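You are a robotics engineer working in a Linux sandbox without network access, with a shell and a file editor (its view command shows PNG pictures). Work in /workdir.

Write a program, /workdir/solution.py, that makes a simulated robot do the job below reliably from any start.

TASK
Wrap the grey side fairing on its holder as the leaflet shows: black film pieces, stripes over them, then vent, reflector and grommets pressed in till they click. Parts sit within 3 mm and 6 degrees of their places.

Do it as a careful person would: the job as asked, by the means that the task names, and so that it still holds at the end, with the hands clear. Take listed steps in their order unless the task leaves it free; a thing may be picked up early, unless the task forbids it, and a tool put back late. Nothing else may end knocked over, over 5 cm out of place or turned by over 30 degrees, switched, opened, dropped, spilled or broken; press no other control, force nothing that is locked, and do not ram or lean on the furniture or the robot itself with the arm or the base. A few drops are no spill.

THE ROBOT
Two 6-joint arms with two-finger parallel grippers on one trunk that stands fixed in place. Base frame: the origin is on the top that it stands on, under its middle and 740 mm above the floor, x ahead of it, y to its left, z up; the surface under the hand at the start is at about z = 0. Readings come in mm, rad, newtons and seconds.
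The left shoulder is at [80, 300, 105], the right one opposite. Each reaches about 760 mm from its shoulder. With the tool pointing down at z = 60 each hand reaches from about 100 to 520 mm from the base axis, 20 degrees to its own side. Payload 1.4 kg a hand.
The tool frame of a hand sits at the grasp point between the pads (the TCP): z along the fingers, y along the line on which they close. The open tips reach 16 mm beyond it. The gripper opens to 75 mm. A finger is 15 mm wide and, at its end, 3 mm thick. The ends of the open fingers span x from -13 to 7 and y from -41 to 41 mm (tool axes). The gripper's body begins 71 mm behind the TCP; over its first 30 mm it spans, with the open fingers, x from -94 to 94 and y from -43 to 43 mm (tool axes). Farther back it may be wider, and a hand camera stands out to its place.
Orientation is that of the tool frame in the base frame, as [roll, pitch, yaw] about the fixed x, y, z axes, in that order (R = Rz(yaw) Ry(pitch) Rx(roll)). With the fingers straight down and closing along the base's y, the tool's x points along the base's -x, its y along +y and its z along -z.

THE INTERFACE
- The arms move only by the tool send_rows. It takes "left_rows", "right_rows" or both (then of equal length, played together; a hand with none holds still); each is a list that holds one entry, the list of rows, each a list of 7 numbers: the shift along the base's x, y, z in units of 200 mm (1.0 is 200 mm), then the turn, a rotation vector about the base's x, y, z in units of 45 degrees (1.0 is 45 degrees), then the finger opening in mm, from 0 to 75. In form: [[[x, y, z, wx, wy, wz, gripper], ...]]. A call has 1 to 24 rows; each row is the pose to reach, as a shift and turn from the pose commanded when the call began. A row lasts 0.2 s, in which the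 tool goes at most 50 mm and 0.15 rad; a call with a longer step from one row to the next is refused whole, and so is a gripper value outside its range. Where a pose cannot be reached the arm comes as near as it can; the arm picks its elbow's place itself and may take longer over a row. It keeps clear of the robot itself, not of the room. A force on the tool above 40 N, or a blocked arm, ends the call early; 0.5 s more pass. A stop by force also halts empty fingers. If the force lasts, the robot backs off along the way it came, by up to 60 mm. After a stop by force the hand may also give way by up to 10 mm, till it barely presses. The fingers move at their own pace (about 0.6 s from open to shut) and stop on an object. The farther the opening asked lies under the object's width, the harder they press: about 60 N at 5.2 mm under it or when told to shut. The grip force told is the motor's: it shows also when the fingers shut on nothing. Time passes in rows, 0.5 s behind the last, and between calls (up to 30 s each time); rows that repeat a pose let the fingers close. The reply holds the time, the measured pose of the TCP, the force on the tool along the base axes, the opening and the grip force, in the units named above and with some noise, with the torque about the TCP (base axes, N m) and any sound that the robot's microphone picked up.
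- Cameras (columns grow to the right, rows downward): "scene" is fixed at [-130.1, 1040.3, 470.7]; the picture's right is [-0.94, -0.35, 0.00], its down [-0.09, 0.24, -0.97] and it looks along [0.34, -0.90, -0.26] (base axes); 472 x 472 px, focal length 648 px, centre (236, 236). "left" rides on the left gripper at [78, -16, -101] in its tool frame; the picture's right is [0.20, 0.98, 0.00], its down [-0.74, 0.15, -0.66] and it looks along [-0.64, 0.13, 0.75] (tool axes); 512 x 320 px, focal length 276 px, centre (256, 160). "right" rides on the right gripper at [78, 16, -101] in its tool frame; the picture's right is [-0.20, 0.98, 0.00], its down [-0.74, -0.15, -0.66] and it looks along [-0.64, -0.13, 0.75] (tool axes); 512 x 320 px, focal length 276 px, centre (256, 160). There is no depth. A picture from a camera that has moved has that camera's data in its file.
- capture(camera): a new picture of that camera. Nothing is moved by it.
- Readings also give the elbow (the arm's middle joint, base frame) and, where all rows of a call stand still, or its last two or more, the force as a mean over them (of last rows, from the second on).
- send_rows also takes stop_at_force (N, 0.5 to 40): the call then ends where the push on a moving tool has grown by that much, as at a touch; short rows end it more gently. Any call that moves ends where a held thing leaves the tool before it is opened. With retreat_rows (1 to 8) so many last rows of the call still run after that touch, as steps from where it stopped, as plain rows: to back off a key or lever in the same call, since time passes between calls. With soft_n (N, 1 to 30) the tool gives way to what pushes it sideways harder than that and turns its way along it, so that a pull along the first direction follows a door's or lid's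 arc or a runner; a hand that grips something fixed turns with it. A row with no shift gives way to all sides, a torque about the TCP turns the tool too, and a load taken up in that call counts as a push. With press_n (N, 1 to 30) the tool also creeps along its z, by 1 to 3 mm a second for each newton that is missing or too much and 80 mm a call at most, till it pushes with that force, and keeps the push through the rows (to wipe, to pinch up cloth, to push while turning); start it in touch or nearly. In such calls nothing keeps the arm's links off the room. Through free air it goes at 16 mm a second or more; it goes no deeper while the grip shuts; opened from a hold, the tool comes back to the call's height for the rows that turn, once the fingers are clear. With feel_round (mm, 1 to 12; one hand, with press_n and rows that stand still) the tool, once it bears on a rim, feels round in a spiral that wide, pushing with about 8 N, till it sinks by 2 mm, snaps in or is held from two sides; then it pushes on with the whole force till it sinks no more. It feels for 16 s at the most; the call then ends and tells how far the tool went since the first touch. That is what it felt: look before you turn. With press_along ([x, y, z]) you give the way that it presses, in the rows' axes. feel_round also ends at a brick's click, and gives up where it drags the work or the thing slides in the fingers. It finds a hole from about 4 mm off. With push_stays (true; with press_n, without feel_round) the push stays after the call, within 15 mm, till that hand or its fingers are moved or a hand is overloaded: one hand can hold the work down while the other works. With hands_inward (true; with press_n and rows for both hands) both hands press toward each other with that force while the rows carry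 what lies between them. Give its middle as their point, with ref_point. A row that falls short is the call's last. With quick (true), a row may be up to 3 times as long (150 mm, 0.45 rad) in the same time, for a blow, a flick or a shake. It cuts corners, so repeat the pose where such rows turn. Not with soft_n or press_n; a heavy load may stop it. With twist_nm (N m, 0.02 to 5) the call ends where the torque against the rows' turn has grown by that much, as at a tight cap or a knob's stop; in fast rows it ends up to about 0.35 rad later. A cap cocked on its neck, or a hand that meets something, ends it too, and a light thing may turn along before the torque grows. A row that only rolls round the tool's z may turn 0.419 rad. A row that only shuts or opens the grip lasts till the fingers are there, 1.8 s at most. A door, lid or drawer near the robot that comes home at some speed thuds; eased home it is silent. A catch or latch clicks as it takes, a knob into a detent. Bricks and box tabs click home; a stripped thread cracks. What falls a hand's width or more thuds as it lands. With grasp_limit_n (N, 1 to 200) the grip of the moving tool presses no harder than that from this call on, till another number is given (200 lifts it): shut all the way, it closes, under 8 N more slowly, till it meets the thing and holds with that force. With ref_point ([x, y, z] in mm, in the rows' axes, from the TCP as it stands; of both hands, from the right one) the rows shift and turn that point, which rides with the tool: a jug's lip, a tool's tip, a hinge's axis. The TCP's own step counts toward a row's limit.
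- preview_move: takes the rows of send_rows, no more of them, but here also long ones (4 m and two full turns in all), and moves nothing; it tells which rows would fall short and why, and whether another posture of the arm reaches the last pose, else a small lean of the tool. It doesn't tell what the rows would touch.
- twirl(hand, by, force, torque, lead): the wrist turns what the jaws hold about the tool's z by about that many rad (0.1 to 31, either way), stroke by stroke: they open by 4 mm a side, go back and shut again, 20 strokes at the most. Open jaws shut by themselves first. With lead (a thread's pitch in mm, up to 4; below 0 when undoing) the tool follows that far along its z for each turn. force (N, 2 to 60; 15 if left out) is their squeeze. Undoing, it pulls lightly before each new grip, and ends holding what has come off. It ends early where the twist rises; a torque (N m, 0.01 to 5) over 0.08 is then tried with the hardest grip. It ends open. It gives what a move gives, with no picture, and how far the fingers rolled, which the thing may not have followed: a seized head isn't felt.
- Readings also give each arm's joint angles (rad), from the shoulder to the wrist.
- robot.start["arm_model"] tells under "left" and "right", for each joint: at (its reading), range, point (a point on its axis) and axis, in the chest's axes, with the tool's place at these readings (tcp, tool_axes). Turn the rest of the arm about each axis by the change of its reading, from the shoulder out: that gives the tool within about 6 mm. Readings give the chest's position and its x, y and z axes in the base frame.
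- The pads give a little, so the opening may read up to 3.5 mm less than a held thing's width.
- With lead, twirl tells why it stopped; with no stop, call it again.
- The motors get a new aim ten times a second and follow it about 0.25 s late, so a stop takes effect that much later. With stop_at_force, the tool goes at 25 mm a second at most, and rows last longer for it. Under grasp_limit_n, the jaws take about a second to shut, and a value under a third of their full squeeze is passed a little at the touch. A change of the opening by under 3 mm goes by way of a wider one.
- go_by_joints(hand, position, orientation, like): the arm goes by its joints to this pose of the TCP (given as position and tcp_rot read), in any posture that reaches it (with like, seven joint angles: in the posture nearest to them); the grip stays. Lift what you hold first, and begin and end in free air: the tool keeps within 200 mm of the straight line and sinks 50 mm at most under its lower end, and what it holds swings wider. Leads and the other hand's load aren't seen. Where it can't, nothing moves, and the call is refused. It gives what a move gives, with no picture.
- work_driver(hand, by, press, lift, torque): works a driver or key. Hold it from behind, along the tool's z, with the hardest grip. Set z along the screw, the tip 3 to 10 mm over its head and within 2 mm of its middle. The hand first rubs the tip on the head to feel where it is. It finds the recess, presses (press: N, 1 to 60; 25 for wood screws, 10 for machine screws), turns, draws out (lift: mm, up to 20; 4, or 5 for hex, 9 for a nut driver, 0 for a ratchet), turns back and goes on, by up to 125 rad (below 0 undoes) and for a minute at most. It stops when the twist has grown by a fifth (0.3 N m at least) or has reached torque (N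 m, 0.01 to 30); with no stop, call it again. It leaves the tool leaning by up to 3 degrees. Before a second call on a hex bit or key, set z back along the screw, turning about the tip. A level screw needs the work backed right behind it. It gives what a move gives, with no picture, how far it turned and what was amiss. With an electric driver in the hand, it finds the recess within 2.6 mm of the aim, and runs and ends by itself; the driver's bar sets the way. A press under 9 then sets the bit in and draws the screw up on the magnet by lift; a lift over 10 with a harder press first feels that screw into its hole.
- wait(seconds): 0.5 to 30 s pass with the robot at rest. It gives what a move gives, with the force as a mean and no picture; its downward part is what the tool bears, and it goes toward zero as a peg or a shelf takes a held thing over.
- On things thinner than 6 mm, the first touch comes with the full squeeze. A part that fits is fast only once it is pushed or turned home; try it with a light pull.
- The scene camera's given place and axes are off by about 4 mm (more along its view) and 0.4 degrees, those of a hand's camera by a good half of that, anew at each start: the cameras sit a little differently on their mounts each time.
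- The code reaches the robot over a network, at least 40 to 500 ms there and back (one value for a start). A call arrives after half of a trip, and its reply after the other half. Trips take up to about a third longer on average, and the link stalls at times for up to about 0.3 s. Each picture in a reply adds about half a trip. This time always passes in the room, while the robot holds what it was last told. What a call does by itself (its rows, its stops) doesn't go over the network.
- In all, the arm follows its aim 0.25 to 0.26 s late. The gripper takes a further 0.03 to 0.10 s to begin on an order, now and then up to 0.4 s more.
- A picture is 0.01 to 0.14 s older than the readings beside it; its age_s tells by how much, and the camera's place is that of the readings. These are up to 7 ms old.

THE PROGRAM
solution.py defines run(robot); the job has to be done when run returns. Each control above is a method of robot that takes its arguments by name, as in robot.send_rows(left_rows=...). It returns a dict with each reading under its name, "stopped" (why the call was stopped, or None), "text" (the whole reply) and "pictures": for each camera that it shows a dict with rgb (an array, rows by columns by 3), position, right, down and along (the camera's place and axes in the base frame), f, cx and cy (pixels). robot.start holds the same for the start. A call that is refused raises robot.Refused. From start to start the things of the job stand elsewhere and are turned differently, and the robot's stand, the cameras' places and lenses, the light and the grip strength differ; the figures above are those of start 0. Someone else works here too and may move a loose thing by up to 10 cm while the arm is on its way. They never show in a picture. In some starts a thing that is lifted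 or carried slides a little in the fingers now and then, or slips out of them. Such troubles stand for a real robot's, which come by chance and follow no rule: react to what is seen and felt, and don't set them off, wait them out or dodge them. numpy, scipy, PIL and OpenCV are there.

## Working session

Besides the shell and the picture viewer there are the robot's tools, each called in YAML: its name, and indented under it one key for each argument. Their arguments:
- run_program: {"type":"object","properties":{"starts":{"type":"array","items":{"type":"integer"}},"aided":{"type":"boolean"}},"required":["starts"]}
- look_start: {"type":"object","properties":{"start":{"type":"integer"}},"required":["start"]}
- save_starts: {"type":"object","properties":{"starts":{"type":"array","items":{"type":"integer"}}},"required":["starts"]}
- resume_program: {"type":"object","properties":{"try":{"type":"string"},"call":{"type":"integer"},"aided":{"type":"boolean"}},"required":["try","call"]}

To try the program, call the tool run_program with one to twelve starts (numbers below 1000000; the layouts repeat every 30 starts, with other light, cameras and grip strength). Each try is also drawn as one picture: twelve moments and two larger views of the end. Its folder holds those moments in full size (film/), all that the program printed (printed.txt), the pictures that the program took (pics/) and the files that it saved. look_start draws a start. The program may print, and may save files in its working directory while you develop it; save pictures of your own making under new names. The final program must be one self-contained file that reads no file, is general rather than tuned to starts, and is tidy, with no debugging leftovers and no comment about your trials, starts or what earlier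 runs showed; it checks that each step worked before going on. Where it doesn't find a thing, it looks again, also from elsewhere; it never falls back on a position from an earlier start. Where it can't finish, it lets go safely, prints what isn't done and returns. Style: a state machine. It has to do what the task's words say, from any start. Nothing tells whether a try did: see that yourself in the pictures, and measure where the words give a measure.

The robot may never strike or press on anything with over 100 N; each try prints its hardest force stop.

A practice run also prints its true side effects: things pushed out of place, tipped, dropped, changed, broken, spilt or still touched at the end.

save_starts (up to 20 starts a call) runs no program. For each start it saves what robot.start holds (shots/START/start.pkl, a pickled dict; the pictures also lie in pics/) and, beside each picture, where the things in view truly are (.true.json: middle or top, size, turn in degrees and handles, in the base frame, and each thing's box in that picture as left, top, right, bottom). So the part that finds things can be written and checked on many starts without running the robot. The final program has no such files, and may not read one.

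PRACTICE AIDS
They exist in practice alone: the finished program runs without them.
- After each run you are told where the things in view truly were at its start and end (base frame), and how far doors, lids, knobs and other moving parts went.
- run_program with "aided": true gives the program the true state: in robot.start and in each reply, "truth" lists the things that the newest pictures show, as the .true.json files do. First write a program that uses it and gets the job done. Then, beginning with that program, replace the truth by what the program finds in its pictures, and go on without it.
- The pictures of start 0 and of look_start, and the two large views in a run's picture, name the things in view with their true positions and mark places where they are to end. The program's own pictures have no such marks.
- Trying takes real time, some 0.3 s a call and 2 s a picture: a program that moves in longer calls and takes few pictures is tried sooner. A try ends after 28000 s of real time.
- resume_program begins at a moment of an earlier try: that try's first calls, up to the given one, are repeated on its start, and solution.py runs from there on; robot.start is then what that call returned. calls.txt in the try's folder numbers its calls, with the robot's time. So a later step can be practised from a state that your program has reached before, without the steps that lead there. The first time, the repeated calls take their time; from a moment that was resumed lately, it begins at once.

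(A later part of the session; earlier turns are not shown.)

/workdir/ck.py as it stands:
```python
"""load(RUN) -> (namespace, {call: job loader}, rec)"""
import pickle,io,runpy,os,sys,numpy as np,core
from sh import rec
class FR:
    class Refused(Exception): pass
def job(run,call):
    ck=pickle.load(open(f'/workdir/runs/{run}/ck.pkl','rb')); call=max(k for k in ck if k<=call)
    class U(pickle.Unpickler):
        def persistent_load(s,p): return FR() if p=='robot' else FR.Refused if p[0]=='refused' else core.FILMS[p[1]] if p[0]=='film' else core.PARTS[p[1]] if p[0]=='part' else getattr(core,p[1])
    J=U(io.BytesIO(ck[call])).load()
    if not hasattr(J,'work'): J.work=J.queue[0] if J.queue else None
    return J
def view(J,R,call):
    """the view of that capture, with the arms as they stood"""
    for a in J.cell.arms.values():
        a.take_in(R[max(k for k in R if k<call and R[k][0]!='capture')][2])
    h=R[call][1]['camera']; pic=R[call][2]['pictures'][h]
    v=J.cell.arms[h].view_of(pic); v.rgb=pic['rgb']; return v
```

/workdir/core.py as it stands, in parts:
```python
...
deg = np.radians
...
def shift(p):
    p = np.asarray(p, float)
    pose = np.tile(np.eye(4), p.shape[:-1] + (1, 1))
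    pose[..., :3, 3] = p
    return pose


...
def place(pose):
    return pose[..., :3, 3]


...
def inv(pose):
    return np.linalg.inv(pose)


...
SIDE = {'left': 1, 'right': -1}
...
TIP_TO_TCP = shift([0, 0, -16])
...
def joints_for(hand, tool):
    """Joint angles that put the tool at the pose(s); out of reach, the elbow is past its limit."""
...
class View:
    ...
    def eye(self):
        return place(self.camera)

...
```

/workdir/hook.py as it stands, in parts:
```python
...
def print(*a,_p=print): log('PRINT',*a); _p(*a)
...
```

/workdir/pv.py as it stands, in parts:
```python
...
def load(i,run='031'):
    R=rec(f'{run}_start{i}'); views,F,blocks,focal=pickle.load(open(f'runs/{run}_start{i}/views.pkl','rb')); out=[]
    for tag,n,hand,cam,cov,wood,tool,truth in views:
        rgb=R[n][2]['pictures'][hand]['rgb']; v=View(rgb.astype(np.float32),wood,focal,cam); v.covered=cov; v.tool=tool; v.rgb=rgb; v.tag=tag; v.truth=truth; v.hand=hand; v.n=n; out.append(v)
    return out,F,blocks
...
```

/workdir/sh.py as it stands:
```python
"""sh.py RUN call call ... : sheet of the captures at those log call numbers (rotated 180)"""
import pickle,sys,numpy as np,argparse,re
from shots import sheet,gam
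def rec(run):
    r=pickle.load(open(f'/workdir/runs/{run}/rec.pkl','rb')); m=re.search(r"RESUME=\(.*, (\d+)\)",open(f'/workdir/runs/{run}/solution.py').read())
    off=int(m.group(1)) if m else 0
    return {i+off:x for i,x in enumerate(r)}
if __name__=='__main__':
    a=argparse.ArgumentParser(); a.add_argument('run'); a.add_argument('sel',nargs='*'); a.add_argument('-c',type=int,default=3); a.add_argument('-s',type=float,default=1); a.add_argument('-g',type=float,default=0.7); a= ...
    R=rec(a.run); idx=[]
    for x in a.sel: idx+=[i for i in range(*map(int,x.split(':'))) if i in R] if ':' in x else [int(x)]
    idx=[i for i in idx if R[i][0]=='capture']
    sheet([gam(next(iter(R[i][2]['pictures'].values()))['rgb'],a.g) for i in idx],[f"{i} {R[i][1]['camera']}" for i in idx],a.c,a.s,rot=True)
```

```bash
cd /workdir && python3 - <<'E'
import numpy as np
np.set_printoptions(precision=0,suppress=True,linewidth=200)
Q=np.load('v/Q.npy')
print(Q[Q[:,7]>0])
# max q4 by q3 and q2
for lo in range(20,170,10):
    m=(Q[:,2]>=lo)&(Q[:,2]<lo+10); print('q3',lo,m.sum(),np.sort(Q[m,3])[-6:])
m=(Q[:,2]<45)&(Q[:,3]>74); print(Q[m][np.argsort(Q[m,3])][-40:])
E
grep -h "  ! " runs/06[23]_*/log.txt | grep -v "heard" | sed 's/^\[[0-9]*\] *//' | cut -c1-210 | sed 's/[0-9.]\+/N/g' | sort | uniq -c | sort -rn | head
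```

```text
[[ -36.   56.   30.   78.    9.   49.    1.    1.   63. 1041.  494.]]
q3 20 23 [81. 82. 82. 83. 83. 86.]
q3 30 125 [85. 85. 86. 87. 87. 88.]
q3 40 233 [85. 86. 86. 86. 87. 87.]
q3 50 424 [81. 82. 82. 83. 83. 86.]
q3 60 515 [80. 80. 82. 82. 82. 83.]
q3 70 751 [87. 87. 87. 87. 87. 88.]
q3 80 977 [81. 81. 81. 81. 81. 83.]
q3 90 979 [82. 82. 83. 85. 85. 87.]
q3 100 1544 [82. 83. 83. 84. 84. 85.]
q3 110 907 [82. 82. 82. 85. 85. 86.]
q3 120 672 [85. 85. 85. 85. 85. 86.]
q3 130 590 [77. 78. 80. 81. 86. 86.]
q3 140 457 [64. 65. 65. 75. 77. 81.]
q3 150 545 [44. 44. 45. 45. 45. 54.]
q3 160 328 [35. 35. 35. 35. 35. 35.]
[[  16.   53.   44.   82.    0.  107.   -1.    0.   62.   21.  143.]
 [  16.   52.   43.   82.    0.  107.   -1.    0.   63. 1041.  621.]
 [  16.   53.   44.   82.    0.  107.   -1.    0.   63. 1041.  619.]
 [ -23.   58.   28.   82.   19.   78.    1.    0.   63. 1022.  475.]
 [  74.   54.   39.   83.    7. -104.   -1.    0.   62.    4.  111.]
 [  18.   64.   25.   83.  -12.  108.   -1.    0.   62.    4.  208.]
 [  37.   51.   45.   83.  -10.  -55.   -1.    0.   63. 1046.  488.]
 [  38.   53.   44.   83.   -7.  -57.   -1.    0.   62.   26.   69.]
 [  38.   52.   45.   83.   -7.  -56.   -1.    0.   62.   26.   76.]
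 [ -40.   53.   35.   83.   11.   48.    1.    0.   63. 1046.  507.]
 [  39.   47.   45.   83.   -6.  -52.   -1.    0.   62.   26.   75.]
 [ -22.   58.   35.   83.   -1. -117.    1.    0.   63. 1029.  516.]
 [  38.   52.   44.   83.   -7.  -56.   -1.    0.   62.   26.   62.]
 [  18.   63.   26.   83.  -12.  109.   -1.    0.   62.    4.  219.]
 [ -32.   54.   40.   84.    2.   63.    1.    0.   62.    4.   64.]
 [  38.   53.   43.   84.   -7.  -57.   -1.    0.   62.   26.   56.]
 [  70.   48.   45.   84.   -3.  -95.   -1.    0.   62.    4.  413.]
 [  18.   60.   34.   84.  -11.  109.   -1.    0.   62.    4.  211.]
 [  40.   52.   39.   84.    0.  100.   -1.    0.   62.   24.  220.]
 [  38.   53.   43.   84.   -8.  -57.   -1.    0.   62.   26.   83.]
 [ -30.   55.   38.   84.    8.   60.    1.    0.   62.    4.   73.]
 [  18.   61.   30.   85.  -11.  109.   -1.    0.   62.    4.  209.]
 [ -22.   58.   33.   85.   -1. -117.    1.    0.   63. 1029.  518.]
 [ -41.   56.   32.   85.   -9.  -46.    1.    0.   62.   18.  184.]
 [ -22.   59.   32.   85.   -1. -117.    1.    0.   63. 1029.  513.]
 [ -13.   53.   32.   85.   14.   89.    1.    0.   63. 1023.  667.]
 [  36.   51.   42.   85.  -10.  -55.   -1.    0.   63. 1046.  487.]
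 [  73.   51.   42.   85.   -3.  -98.   -1.    0.   62.    4.  414.]
 [ -30.   54.   38.   85.    8.   60.    1.    0.   62.    4.   71.]
 [  14.   54.   44.   85.   -2. -106.   -1.    0.   62.   18.  289.]
 [  34.   58.   32.   85.    9. -104.   -1.    0.   63. 1029.  587.]
 [ -22.   59.   32.   86.   -2. -117.    1.    0.   63. 1029.  528.]
 [  39.   50.   42.   86.   -3.  -50.   -1.    0.   62.   26.   68.]
 [  14.   53.   44.   86.   -2. -106.   -1.    0.   62.   18.  288.]
 [ -22.   60.   30.   86.   -1. -117.    1.    0.   63. 1029.  514.]
 [  14.   54.   42.   87.   -2. -106.   -1.    0.   62.   18.  295.]
 [ -30.   55.   36.   87.    8.   60.    1.    0.   62.    4.   70.]
 [  -1.   50.   44.   87.   -1. -109.   -1.    0.   63. 1027.  526.]
 [ -30.   56.   35.   87.    9.   60.    1.    0.   62.    4.   81.]
 [  11.   56.   32.   88.   -8.  -46.   -1.    0.   63. 1022.  633.]]
     32 ! send_rows ['right_rows'] right hand out of reach, approached as far as the arm can: row N (row N: the arm would meet the robot's body; short by N mm and N rad)
      1 ! send_rows ['right_rows'] stopped in row N (right hand): the force on the tool passed its limit at N N (the readings are from after the stop); the commanded pose is now the measured one
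      1 ! send_rows ['left_rows'] stopped in row N (left hand): the held thing left the tool; the commanded pose is now the measured one
      1 ! send_rows ['left_rows'] left hand out of reach, approached as far as the arm can: row N (row N: joint N at its end (N is at the shoulder); short by N mm and N rad)
```

```bash
cd /workdir && cat > t_cmd.py <<'E'
import ck,sys,glob
from core import *
np.set_printoptions(precision=1,suppress=True,linewidth=200)
def tcp(o,h):
    T=shift(o[h+'_position']); T[:3,:3]=Rotation.from_euler('xyz',o[h+'_tcp_rot']).as_matrix(); return T
def track(run,h):
    R=ck.rec(run); C=tcp(R[0][2],h); out={}
    for c in sorted(R):
        n,k,o=R[c]
        if n!='send_rows' or h+'_rows' not in k: continue
        r=np.array(k[h+'_rows'][0])[-1]; N=np.eye(4); N[:3,:3]=Rotation.from_rotvec(r[3:6]*deg(45)).as_matrix()@C[:3,:3]; N[:3,3]=C[:3,3]+200*r[:3]; C=N; M=tcp(o,h)
        bad=o['stopped'] or 'out of reach' in o['text']
        qc,qm=(np.degrees(joints_for(h,T@inv(TIP_TO_TCP))) for T in (C,M)); out[c]=(qm,qc-qm,place(C)-place(M),bad)
        if bad: C=M
    return out
if __name__=='__main__':
  for run,h,a,b in (('063_start1033','right',600,658),('063_start1041','left',470,510)):
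    for c,(qm,d,p,bad) in track(run,h).items():
        if a<=c<=b: print(c,qm,'cmd-meas',d,p,bad or '')
  D=np.array([v[1] for d in sorted(glob.glob('runs/063_*')) for h in SIDE for v in track(d[5:],h).values()]); print(np.percentile(D,[0.1,1,10,50,90,99,99.9],axis=0))
E
python3 t_cmd.py
```

```text
600 [ 53.4  29.3  80.7  63.4  -2.1 -36.3] cmd-meas [-0.  -0.2  0.1 -0.3 -0.2  0.1] [0.  1.  0.6] 
601 [ 53.3  28.8  75.1  69.2  -2.1 -36.3] cmd-meas [-0.2 -0.2 -0.7  0.6 -0.2 -0.1] [ 0.7 -0.1  4.3] 
602 [ 54.3  26.6  77.5  69.3  -2.2 -52.8] cmd-meas [ 0.3 -0.3 -0.   0.2  0.3 -0.1] [-0.9  0.3  2.4] 
603 [ 54.6  26.7  80.7  66.4  -1.8 -52.6] cmd-meas [ 0.  -0.   0.1 -0.4  0.  -0.1] [ 0.6  1.  -0.5] 
604 [ 54.4  26.7  81.   65.9  -2.1 -52.9] cmd-meas [-0.2 -0.2 -0.1 -0.2 -0.2 -0.1] [1.3 0.5 1.8] 
605 [ 54.7  26.7  82.4  64.1  -1.8 -52.3] cmd-meas [-0.1  0.2  0.2 -0.3 -0.  -0.2] [ 0.4 -0.  -2.4] 
606 [ 54.6  26.7  82.3  64.2  -1.9 -52.3] cmd-meas [ 0.1 -0.2 -0.3  0.1  0.1 -0. ] [0.3 0.9 2.7] 
607 [ 54.4  26.4  81.   65.9  -1.9 -52.8] cmd-meas [-0.2 -0.1 -0.9  0.7 -0.3 -0.1] [0.8 0.7 4.6] 
608 [ 54.3  26.3  77.8  69.3  -1.9 -53. ] cmd-meas [-0.2 -0.2 -0.8  0.6 -0.3  0. ] [0.7 0.4 4.8] 
609 [-11.9 -19.7 100.6  58.1  -0.2 -17.5] cmd-meas [-0.2  0.2  0.  -0.5  0.1  0.3] [ 1.7 -1.2 -0.2] 
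646 [ 62.3  60.4  24.9  74.8 -12.3 100.6] cmd-meas [ 0.1  3.  -5.4 13.7 -0.5  0.2] [-20.3 -34.4 -13.7] 
647 [ 62.3  59.   34.9  78.8 -12.9 100.5] cmd-meas [-0.1 -0.1 -0.4 10.1 -0.2 -0. ] [-17.5 -33.8  -0. ] 
649 [ 62.4  57.4  34.8  78.5 -12.7 100.9] cmd-meas [-0.1  1.5 -3.7 11.5  0.2 -0.1] [-15.1 -31.7  -1.3] 
651 [ 62.7  57.8  37.7  79.5 -12.7 101.1] cmd-meas [ 0.1  0.6 -1.4  6.4  0.1 -0. ] [-10.  -18.6  -0.7] 
652 [ 62.9  56.4  41.2  77.6 -12.5 101.3] cmd-meas [ 0.3  0.9 -0.5  0.5 -0.1 -0. ] [-3.  -0.2 -5.6] 
654 [ 62.9  57.1  40.2  77.3 -12.7 101. ] cmd-meas [ 0.5  2.2 -0.6 -4.5 -0.5  0.3] [  1.9  17.7 -13.2] 
656 [ 63.5  60.2  38.5  70.4 -13.1 101.1] cmd-meas [ 0.2  1.  -0.3 -1.9 -0.   0.7] [ 1.   7.4 -5.7] 
658 [ 63.5  60.3  38.5  69.8 -13.1 101.3] cmd-meas [ 0.2  0.9 -0.3 -1.2 -0.   0.4] [ 0.2  4.8 -6. ] 
484 [-36.   58.   31.5  77.2   7.5  56.7] cmd-meas [-0.1  0.6 -0.3  4.   0.3  0.4] [-14.    8.4  -5. ] 
486 [-25.6  38.   72.4  58.2  22.3 -95. ] cmd-meas [ 0.1  0.3 -0.4  0.3 -0.1 -0. ] [ 1.2  1.  -0.9] 
487 [ -21.    39.4   73.4   57.8   22.2 -103.3] cmd-meas [ 0.   0.3 -0.1  0.2 -0.5 -0.3] [ 0.3  1.4 -2.7] 
489 [-34.8  45.1  56.2  60.9  -5.9 -37.5] cmd-meas [ 0.1  0.3 -0.4  0.2 -0.3  0.4] [ 1.4  1.2 -0.9] 
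491 [-35.8  58.4  28.7  76.6   9.   49.5] cmd-meas [-0.3 -0.4 -0.8  6.2  0.1  0.2] [-20.7  11.8   3.9] 
492 [-36.3  56.5  29.5  77.8   8.5  49.3] cmd-meas [-0.   1.8 -3.8 11.9 -0.1 -0.2] [-32.6  24.2  -1.9] 
494 [-36.3  56.4  29.9  78.2   8.5  49.3] cmd-meas [ 0.8  1.3 -0.8 14.1  0.3  0.6] [-43.4  38.9  -8.9] True
496 [-35.7  53.   37.4  80.2   8.8  49.6] cmd-meas [ 0.2  2.9 -5.9  1.3  0.2  0.2] [10.5 -5.8  2.3] 
498 [-35.5  55.8  35.6  79.8   8.8  49.1] cmd-meas [ 0.1 -0.4 -0.3 -4.1  0.2 -0.4] [ 15.2 -10.6   6.1] 
499 [-35.9  52.7  44.1  77.5   8.9  48.7] cmd-meas [ -0.2  -0.6   0.4 -10.4   0.1  -0.3] [ 33.8 -26.7   5.8] 
501 [-35.9  53.2  43.4  71.3   8.6  47.1] cmd-meas [ -0.3   0.3   0.2 -10.4  -0.5  -0.2] [ 33.9 -26.    4.4] 
503 [-35.9  53.1  43.8  71.7   8.9  49.2] cmd-meas [-0.1 -0.  -0.1 -9.9  0.4  0.3] [ 33.1 -26.2   7.5] 
505 [-36.   53.   43.2  72.3   9.   49.4] cmd-meas [  0.    0.1   0.6 -10.5   0.4   0.2] [ 33.6 -25.2   3.4] 
506 [-35.3  56.   28.9  75.8   9.   48.9] cmd-meas [ 0.1 -0.5  3.1 -4.4  0.3  0.2] [ 8.  -5.8 -7.2] 
507 [-39.9  44.2  57.2  71.2   0.7  64.8] cmd-meas [ 1.   0.3 -0.3 -9.7  2.8  2.5] [ 33.9 -26.7   3.4] 
509 [-19.9  31.6  78.2  46.   29.6 -77.4] cmd-meas [ -3.3  17.4 -33.5  21.1  -8.7   0.3] [ 34.8 -23.8  -1.8] 
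510 [-17.7  35.   84.7  42.2  34.4 -98.6] cmd-meas [ -2.8  18.2 -36.2  25.8  -5.8   2.8] [ 32.9 -24.8   0.3] 
[[ -1.1  -1.   -3.5 -10.4  -3.2  -3.1]
 [ -0.5  -0.8  -1.2  -1.9  -1.4  -0.8]
 [ -0.3  -0.5  -0.5  -0.7  -0.4  -0.4]
 [  0.    0.   -0.   -0.   -0.   -0. ]
 [  0.3   0.6   0.6   0.5   0.4   0.4]
 [  0.6   2.1   1.7   2.1   1.3   0.9]
 [  1.1   3.    2.5  10.7   3.5   3.6]]
```

```bash
cd /workdir && wc -l src/*.py && cat src/h_film.py
```

```text
   147 src/a_head.py
    98 src/b_arm.py
   244 src/c_see.py
   209 src/d_things.py
   455 src/e_robot.py
   232 src/f_find.py
   132 src/g_cell.py
   448 src/h_film.py
   524 src/i_part.py
    56 src/j_job.py
  2545 total
# ------------------------------------------------------------------------------ sticking films

PITCHES, ROLLS = grid(deg(np.arange(10, 71, 5)), deg([0, -12, 12, -24, 24]))
SKEWS = deg(np.arange(-60, 61, 5))
BEFORE_TAB = shift(-24 * Z)
# As the fingers shut they draw back, so that the lower one lifts the tab's end on an arc of this radius.
SCOOP = 29
# A film is peeled at one of these angles to its liner.
PEEL_ANGLES = deg([70, 90])
ROCKING = deg([7, -7, 9, -9, 12, -12, 14, -14])
# The stations of the holding hand.
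PINCHING, STARTED, PEELED, RAISED, HANGING, TRAILING, RESTING, LYING = range(8)
# The tab's heights at the last four, as shares of the way from resting to hanging free or to lying flat.
SHARES = (1, 0.5, 0, -1)
# A broad film creeps back this far as it is let go.
CREEP = 0.7
CLINGING_SLOPE = deg(2.5)
# A film is pressed down with so many newtons, at spots this far apart.
PRESS, SPACING = 6, 12


def pinch_poses(side, skew, pitches, rolls):
    """The tool on a tab, in the film's axes: its pads slope down toward the film by the pitch."""
    return turn(Y, pitches) @ turn(X, rolls) @ turn(Z, skew) @ frame(np.zeros(3), side * Y, X)


def pinch_opening(pitch):
    return 2 * SCOOP * np.sin(np.minimum(pitch + deg(15), deg(72)))


def scooping(side, skew, opening):
    """From the pinch to where the tool is when the fingers are that far open, in the tool's frame."""
    beyond = SCOOP - np.sqrt(SCOOP ** 2 - (opening / 2) ** 2) + 0.05 * opening
    return shift(np.multiply.outer(beyond, vec(-side * np.sin(skew), 0, np.cos(skew))))


def cheapest_chain(costs, changes):
    """Picks a column in each row of costs; changes[k, i, j] is the price of going on from column i to j."""
    total, choices = costs[0], []
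    for row, change in zip(costs[1:], changes):
        options = total[:, None] + change
        choices.append(options.argmin(0))
        total = options.min(0) + row
    chain = [total.argmin()]
    for choice in reversed(choices):
        chain.append(choice[chain[-1]])
    return total.min(), chain[::-1]


class FilmWork:
    """The states that take one film from its liner to the fairing. Each returns the next state.

    One arm holds the film's tab. The other, the helper, watches it land and pins it down.
    """

    def __init__(self, cell, film):
        self.cell, self.film, self.name = cell, film, film.name
        self.holder = cell.arms[film.hand]
        self.helper = self.holder.other
        self.angle = self.side = self.skew = self.pitches = self.rolls = None
        self.offset, self.share, self.looks = np.zeros(3), 1, 0
        self.fairing = self.shape = self.waiting = None
        self.on_liner = film.on_liner

    def begin(self):
        return self.approach

    def recovery(self, state):
        """The state to go on with after trouble in that state."""
        return {self.pinch: self.find_again, self.peel: self.find_again,
                self.land: self.lift, self.steer: self.lift}.get(state, state)

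    def give_up(self, state):
        """Lays a film that hangs from the hand back on its liner, and lets go."""
        arm = self.holder
        if state in (self.carry, self.land, self.steer, self.lift):
            tools = self.tools()
            self.bring(tools[RAISED])
            arm.glide(*tools[RAISED::-1], pace=10)
        arm.set_grip(AJAR)
        arm.glide(arm.tool @ BEFORE_TAB, pace=6)

    @property
    def target(self):
        return self.cell.fairing @ self.film.target

    @property
    def lying(self):
        """The film's pose on the fairing, as last seen."""
        x, y, heading = self.shape[:3]
        return self.film.target @ shift([x, y, 0]) @ turn(Z, heading)

    # Planning.

    def natural(self, pitch, share):
        """The shape that the film should have at that height. Its far end trails in from beyond its place."""
        film = self.film
        height = np.interp(share, (-1, 0, 1), film.heights(pitch))
        ahead = (4 + 0.08 * film.free) * max(share, 0) + CREEP * film.broad
        return np.r_[ahead, 0, 0, 0, film.droop(pitch, height)]

    def stations(self, angle, pitches):
        """The hold on the film at each station, for each pitch."""
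        film = self.film
        tab = self.cell.blocks[film.hand] @ self.on_liner @ shift(film.hold)
        pinch = tab @ shift(film.hinge * ((1 - np.cos(pitches))[..., None] * X + np.sin(pitches)[..., None] * Z))
        slope = vec(1 - np.cos(angle), 0, np.sin(angle))
        peel = [tab @ shift(way) for way in (34 * slope, (film.free + 12) * slope, (film.free + 12) * slope + 16 * Z)]
        lay = [self.target @ shift([film.bent(self.natural(pitch, share), film.hold) + 16 * Z * (share == 1)
                                    for pitch in pitches]) for share in SHARES]
        return np.array(np.broadcast_arrays(pinch, *peel, *lay))

    def drawn_back(self, tools, pitches):
        """Where the holder may go when it has let go: back along the tab, straight or aslant."""
        return np.array([shift(apply(turn(Y, pitches), aside * Y - 22 * X) @ self.target[:3, :3].T) @ tools
                         for aside in (0, -12, 12)])

    def plan(self):
        """Chooses how the tab is pinched, and how the fingers lean at each station."""
        arm = self.holder
        liking = abs(PITCHES - deg(37)) / deg([10, 100, 100, 100, 60, 40, 20, 20])[:, None]
        liking[PINCHING] += np.where(PITCHES < deg(24), np.inf, np.maximum(PITCHES - deg(45), 0) / deg(2))
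        liking += (ROLLS / deg(12)) ** 2 * vec(2, 1.5, 0.7, 0.2, 0.7, 1e9, 1e9, 1e9)[:, None]
        change = 2 * (PITCHES[:, None] - PITCHES) ** 2 + 2 * (ROLLS[:, None] - ROLLS) ** 2
        stations = {angle: self.stations(angle, PITCHES) for angle in PEEL_ANGLES}
        best = (1e9, None)
        for price, angle, skew, side in sorted(((skew / deg(25)) ** 2 + 6 * (angle != PEEL_ANGLES[0]), angle, skew, side)
                                               for angle in PEEL_ANGLES for skew in SKEWS for side in (1, -1)):
            if price > best[0]:
                break
            tools = stations[angle] @ pinch_poses(side, skew, PITCHES, ROLLS)
            costs = liking + arm.strain(tools.reshape(-1, 4, 4), SHUT).reshape(liking.shape)
            for away in (scooping(side, skew, pinch_opening(PITCHES)), BEFORE_TAB):
                costs[PINCHING] += arm.strain(tools[PINCHING] @ away, pinch_opening(deg(35)))
            costs[LYING] += np.min([arm.strain(away, AJAR) for away in self.drawn_back(tools[LYING], PITCHES)], 0)
            for rock in ROCKING[2:4] if self.film.broad else ():
                rocked = stations[angle][PINCHING] @ shift(10 * Z) @ pinch_poses(side, skew, PITCHES, ROLLS + rock)
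                costs[PINCHING] += np.minimum(arm.strain(rocked, SHUT), 8) / 2
            cost, chain = cheapest_chain(costs, change * vec(1, 1, 1, 1, 1, 3, 30)[:, None, None])
            if cost + price < best[0]:
                best = cost + price, (angle, side, skew, PITCHES[chain], ROLLS[chain])
        if best[1] is None:
            raise Trouble(f'the {arm.hand} arm cannot bring the {self.name} to its place')
        self.angle, self.side, self.skew, self.pitches, self.rolls = best[1]

    def tools(self):
        holds = self.stations(self.angle, self.pitches).diagonal().transpose(2, 0, 1)
        return holds @ pinch_poses(self.side, self.skew, self.pitches, self.rolls)

    def attitude(self, share):
        return [np.interp(share, SHARES[::-1], angles[:RAISED:-1]) for angles in (self.pitches, self.rolls)]

    def expected(self, share):
        return self.natural(self.attitude(share)[0], share)

    def over_facet(self, share, up=0):
        """The holder's tool pose at that height over the facet, with all that has been corrected."""
        hold = self.film.bent(self.expected(share), self.film.hold)
        return self.target @ shift(hold + self.offset + up * Z) @ pinch_poses(self.side, self.skew, *self.attitude(share))

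    # Taking the film.

    def see_block(self, spread):
        """Brings the block's pose up to date with the holder's camera; tells whether it was found."""
        arm, cell = self.holder, self.cell
        fit = fit_block(arm.snap(), cell.blocks[arm.hand], cell.films_on(arm.hand), spread)
        if fit is not None:
            cell.set_block(arm.hand, fit.pose)
        return fit is not None

    def approach(self):
        """Brings the open fingers before the tab, and makes sure where it is."""
        self.cell.park(self.helper)
        for _ in range(3):
            self.plan()
            self.holder.travel(self.tools()[PINCHING] @ BEFORE_TAB, pinch_opening(self.pitches[PINCHING]), rest=2)
            if self.see_block(2 * NEARLY_KNOWN):
                return self.pinch
            self.cell.find_block(self.holder)
        raise Trouble(f'the {self.name} is not to be seen on its liner')

    def pinch(self):
        arm = self.holder
        arm.glide(self.tools()[PINCHING] @ shift(-20 * Z), self.tools()[PINCHING], pace=8, rest=2)
        self.see_block(NEARLY_KNOWN)
        pinch = self.tools()[PINCHING]
        way = pinch @ scooping(self.side, self.skew, np.linspace(arm.grip, 4, 11))
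        arm.glide(way[0], pace=5, rest=2)
        arm.play(arm.solve(way[1:]), 4, gradually=True)
        arm.settle(pinch, 1.2, 2)
        arm.set_grip(SHUT)
        return self.peel

    def rock_loose(self, tool):
        """Rocks the tab from side to side under a light pull, for a harder one would tip the block."""
        arm, pads = self.holder, pinch_poses(self.side, self.skew, 0, 0)
        for angle in ROCKING:
            rocked = tool @ inv(pads) @ turn(X, angle) @ pads
            if np.isfinite(arm.strain(rocked[None], SHUT)[0]):
                arm.follow(arm.solve(rocked[None]), pace=10, rest=1, in_air=False)
                if norm(arm.lag()) < 3:
                    return True
        return False

    def peel(self):
        """Lifts the plate behind the tab straight up first, for pushed along itself it would jam."""
        arm, tools = self.holder, self.tools()
        upward = shift(self.cell.blocks[arm.hand][:3, :3] @ vec(4, 0, 11))
        lifted = upward @ tools[PINCHING]
        way = np.vstack([line_through([tools[PINCHING], lifted]), between(lifted, tools[STARTED], np.arange(1, 11) / 10),
                         line_through(tools[STARTED:RAISED + 1])])
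        rocked = False
        for part in np.split(way, [3, 4, 5, 6, 8, 10, 13, 16]):
            arm.follow(arm.solve(part), pace=6 if len(part) <= 3 else 10, in_air=False)
            if norm(arm.lag()) > 5.5 and np.isfinite(arm.strain(part[-1:], SHUT)[0]):
                rocked = True
                if not self.rock_loose(part[-1]) and norm(arm.lag()) > 16:
                    arm.glide(tools[PINCHING], pace=4, in_air=False)
                    self.let_go(tools[PINCHING] @ BEFORE_TAB)
                    raise Trouble(f'the {self.name} does not come off its liner')
        if rocked:
            self.straighten()
        view = arm.snap().without(apply(arm.tool, self.hanging(self.film.plates())), 5)
        points = apply(self.on_liner, self.film.spots(4, 3))
        points = apply(self.cell.blocks[arm.hand], points[points[:, 0] > LINER[0, 0] + 3])
        points = points[view.shows(points)]
        if len(points) > 5 and (whiteness(*view.colours(view.project(points))) > 0).mean() < 0.45:
            raise Trouble(f'the {self.name} is still on its liner')
        return self.carry

    def straighten(self):
        """Rocking leaves a broad film bent at the fingertips till they ease. A long one would swing round."""
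        if self.film.broad:
            self.holder.set_grip(3)
            self.holder.set_grip(SHUT)

    def find_again(self):
        """Sees how the film lies on its liner after it was missed or lost."""
        view, block = self.cell.find_block(self.holder)
        edges = Edges.polygon(self.film.outline, self.film.kind, 3)
        x, y, heading = grid([0, -12, 12], [0, -12, 12], deg([0, -12, 12]))
        fit = max((Fit([view], lambda v, pose: edges, guess, (8, 8, 0.01, 1e-4, 1e-4, 0.15), (10, 7, 5, 3, 2))
                   for guess in block @ self.on_liner @ shift(np.c_[x, y, 0 * x]) @ turn(Z, heading)),
                  key=lambda fit: fit.found)
        if fit.share < 0.55:
            raise Trouble(f'the {self.name} is not on its liner')
        self.on_liner = inv(block) @ fit.pose
        return self.approach

    def hanging(self, points):
        """Where points of the film are, in the tool's frame, when it hangs from the raised hand."""
        film, pitch = self.film, self.pitches[RAISED]
        shape = np.r_[0, 0, 0, 0, film.droop(pitch)]
        return apply(inv(pinch_poses(self.side, self.skew, pitch, self.rolls[RAISED])),
                     film.bent(shape, points) - film.bent(shape, film.hold))

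    def bring(self, tool):
        with self.holder.carrying(self.hanging(np.outer(self.film.joints[1:], X)), 8):
            self.holder.travel(tool, pace=25, rest=4)

    def carry(self):
        arm = self.holder
        self.bring(self.over_facet(1, 16))
        self.cell.sight_fairing(arm, self.bare(arm.snap(), self.expected(1), 16))
        return self.land

    # Putting it in its place.

    def bare(self, view, shape, up=0):
        """The view without what the film covers when it has that shape."""
        return view.without(apply(self.target, self.film.bent(shape, self.film.plates()) + up * Z), 6)

    def measure(self, view, expected):
        """Sees which shape the film has on the fairing; tells whether it was found."""
        film, cell = self.film, self.cell
        fit = fit_fairing(self.bare(view, expected), self.fairing, cell.done, 2 * NEARLY_KNOWN, (7, 5, 3, 2, 2))
        if fit is not None:
            self.fairing = fit.pose
        elif self.fairing is cell.fairing:
            return False
        shape = fit_film(view, film, self.fairing @ film.target, expected)
        if shape is not None:
            self.shape = shape
        return shape is not None

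    def watch(self, *shapes):
        """Finds a place from where the helper sees the film in these shapes; tells whether it has the first."""
        film, target = self.film, self.target
        outline = Edges.polygon(film.outline, film.kind, 10).points
        points = np.vstack([apply(target, film.bent(shape, outline[outline[:, 0] > film.held + 6]) + 2 * Z)
                            for shape in shapes])
        for aside in (0.15 * X, 0.6 * X, -0.3 * X, 0.15 * X - 0.5 * target[:3, 0]):
            view = self.helper.look_at(points, 200, aside - 0.45 * target[:3, 0] - target[:3, 2])
            self.fairing = self.cell.fairing
            if view is not None and self.measure(view, shapes[0]):
                return True
        return False

    def land(self):
        """Trails the film's far end onto the fairing."""
        self.share, self.looks, self.shape = 0.35, 0, None
        way = [self.over_facet(1, 16), *map(self.over_facet, (1, 0.9, 0.75, 0.55, self.share))]
        self.holder.claim = list(self.holder.solve(np.array([way[0], self.over_facet(0), self.over_facet(-1)])))
        self.holder.glide(*way, pace=8, rest=2, in_air=False)
        return self.steer

    def lift(self):
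        """Lifts the film off the fairing, to land it anew."""
        self.holder.glide(*map(self.over_facet, (0.55, 0.75, 0.9, 1)), self.over_facet(1, 16), pace=8, rest=2)
        self.straighten()
        return self.land

    def tab_astray(self, expected):
        return self.film.bent(self.shape, self.film.hold) - self.film.bent(expected, self.film.hold)

    def steer(self):
        """Slides the film's far end about until the helper sees that the film will lie in its place."""
        expected = self.expected(self.share)
        if not (self.shape is not None and self.measure(self.helper.snap(), expected)
                or self.watch(expected, self.expected(-1))):
            raise Trouble(f'the {self.name} is not to be seen on the fairing')
        astray, heading = self.shape[:2] - expected[:2], self.shape[2]
        if self.share == 0 and max(norm(astray), abs(heading) / deg(1.8)) < 0.7 + 0.07 * self.looks:
            return self.lower
        self.looks += 1
        if self.looks > 30:
            raise Trouble(f'the {self.name} will not go to its place')
        self.offset[:2] -= astray * (1 if norm(astray) > 4 or self.share else 0.6)
        self.offset[2] = np.clip(self.offset[2] - 0.5 * self.tab_astray(expected)[2], -4, 4)
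        if abs(heading) > deg(0.9):
            self.turn_hand(-heading, expected)
        if norm(astray) < 4 and abs(heading) < deg(3 + 0.1 * self.looks):
            self.share = 0
        # Coming from above each time takes up the joints' play in the way that the last descent will.
        _, resting, hanging = self.film.heights(self.pitches[RESTING])
        above = self.over_facet(min(self.share + 7 / (hanging - resting), 0.7))
        self.holder.glide(above, self.over_facet(self.share), pace=5, rest=2, in_air=False)
        return self.steer

    def lower(self):
        """Lets the film down step by step. Its far end is steered till it clings; then the tab follows it."""
        lying, resting, _ = self.film.heights(self.pitches[RESTING])
        drop = 4.5 if self.shape[-1] > CLINGING_SLOPE else 22
        shares = np.linspace(self.share, max(self.share - drop / (resting - lying), -1), 4)[1:]
        self.share, expected = shares[-1], self.expected(shares[-1])
        self.holder.glide(*map(self.over_facet, shares), pace=5, rest=2, in_air=False)
        if not self.measure(self.helper.snap(), expected):
            self.shape = np.r_[self.shape[:3], expected[3:]]
        if self.share == -1:
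            return self.pin
        self.offset -= self.tab_astray(np.r_[self.shape[:3], expected[3:]]) * (0.4, 0.4, 0.5)
        if self.shape[-1] > CLINGING_SLOPE:
            self.offset[:2] -= 0.8 * (self.shape[:2] - expected[:2])
        self.offset[2] = np.clip(self.offset[2], -4, 4)
        return self.lower

    def turn_hand(self, angle, shape):
        """Turns the film about its middle, as far as the holder can follow, if need be at another pitch."""
        skew, offset, pitches, pitch = self.skew, self.offset, self.pitches, shape[4]
        ahead, down = self.film.line(shape[4:])[-1]
        for part, tilt in itertools.product((0.7, 0.35, 0), deg([0, 5, -5, 10, -10])):
            self.skew, self.pitches = skew + part * angle / np.cos(pitch), np.clip(pitches + tilt, *PITCHES[[0, -1]])
            self.offset = offset - part * angle * (ahead + down * np.tan(pitch) - self.film.length / 2) * Y
            tools = np.array([self.over_facet(share) for share in (0.35, 0, -1)])
            if part == 0 or np.isfinite(self.holder.strain(tools, SHUT, ('fairing',))).all():
                break

    # Sticking it down.

    def fingertips_on(self, arm, spots):
        """Free tool poses that set the shut fingertips on these spots of the film, or None."""
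        lying = self.cell.fairing @ self.lying
        return arm.fingertips_on(apply(lying, spots), lying[:3, 2])

    def dab(self, arm, tools):
        """Presses the film down at each of the tool poses, and stays pressing at the last."""
        normal = self.target[:3, 2]
        arm.travel(hovering(tools[0], normal), SHUT)
        arm.glide(shift(9 * normal) @ tools[0], pace=8, rest=1)
        arm.settle(shift(8 * normal) @ tools[0], 1.3, 3)
        pecks = arm.pecks(tools, normal, PRESS)
        for _ in range(len(pecks) + 2):
            some, last = pecks[:3], len(pecks) <= 3
            if arm.play(some.reshape(-1, 6)[:-2 if last else None], in_air=False):
                if last and -arm.lag() @ normal > 3:
                    return
                pecks = pecks[-1:] if last else pecks[3:]
        raise Trouble(f'the {self.name} was not pressed down')

    def lift_off(self, arm, tool):
        normal = self.target[:3, 2]
        arm.glide(tool, shift(6 * normal) @ tool, hovering(tool, normal), pace=10, rest=1)

    def pin_poses(self):
        """The helper's poses for pressing down as much of the film's far end as it reaches, or None."""
        film = self.film
        xs = film.length / 2 - np.arange(9, max(0.3 * film.free, 19), 9)
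        spots = np.c_[xs, [np.mean(film.span(x)) for x in xs], 0 * xs]
        reached = (self.fingertips_on(self.helper, spots[:count]) for count in range(len(xs), 0, -1))
        return next((tools for tools in reached if tools is not None), None)

    def pin(self):
        """The helper presses the film's far end down, and stays there while the holder lets go."""
        holder = self.holder
        aways = self.drawn_back(self.over_facet(-1), self.pitches[LYING])
        away = aways[holder.strain(aways, AJAR).argmin()]
        holder.claim = [holder.solve(away)]
        tools = self.pin_poses()
        if tools is None:
            raise Trouble(f'the {self.helper.hand} arm cannot reach the {self.name}')
        self.dab(self.helper, tools)
        self.let_go(away)
        holder.claim = []
        self.lift_off(self.helper, tools[-1])
        self.waiting = [self.film.spots(SPACING, 4.5)[::-1]]
        return self.smooth

    def let_go(self, away):
        self.holder.set_grip(AJAR)
        self.holder.glide(away, pace=6, in_air=False)

    def smooth(self):
        """Presses the film down, from its far end to its tab, as much of it as one arm reaches."""
        spots = self.waiting[0]
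        for arm in (self.helper, self.holder):
            self.cell.park(arm.other)
            tools = self.fingertips_on(arm, spots)
            if tools is not None:
                self.dab(arm, tools)
                self.lift_off(arm, tools[-1])
                del self.waiting[0]
                return self.smooth if self.waiting else self.check
        if len(spots) < 2:
            raise Trouble(f'neither arm can press the {self.name} down')
        self.waiting[:1] = np.array_split(spots, 2)
        return self.smooth

    def check(self):
        self.cell.park(self.holder)
        if not self.watch(0 * self.shape):
            self.cell.faults.append(f'the {self.name} was laid, but could not be checked')
        elif norm(self.shape[:2]) > TOLERANCE or abs(self.shape[2]) > TURN_TOLERANCE:
            self.cell.faults.append(f'the {self.name} lies {norm(self.shape[:2]):.1f} mm and '
                                    f'{np.degrees(abs(self.shape[2])):.0f} degrees off its place')
        self.cell.done[self.name] = self.lying
        return None
```

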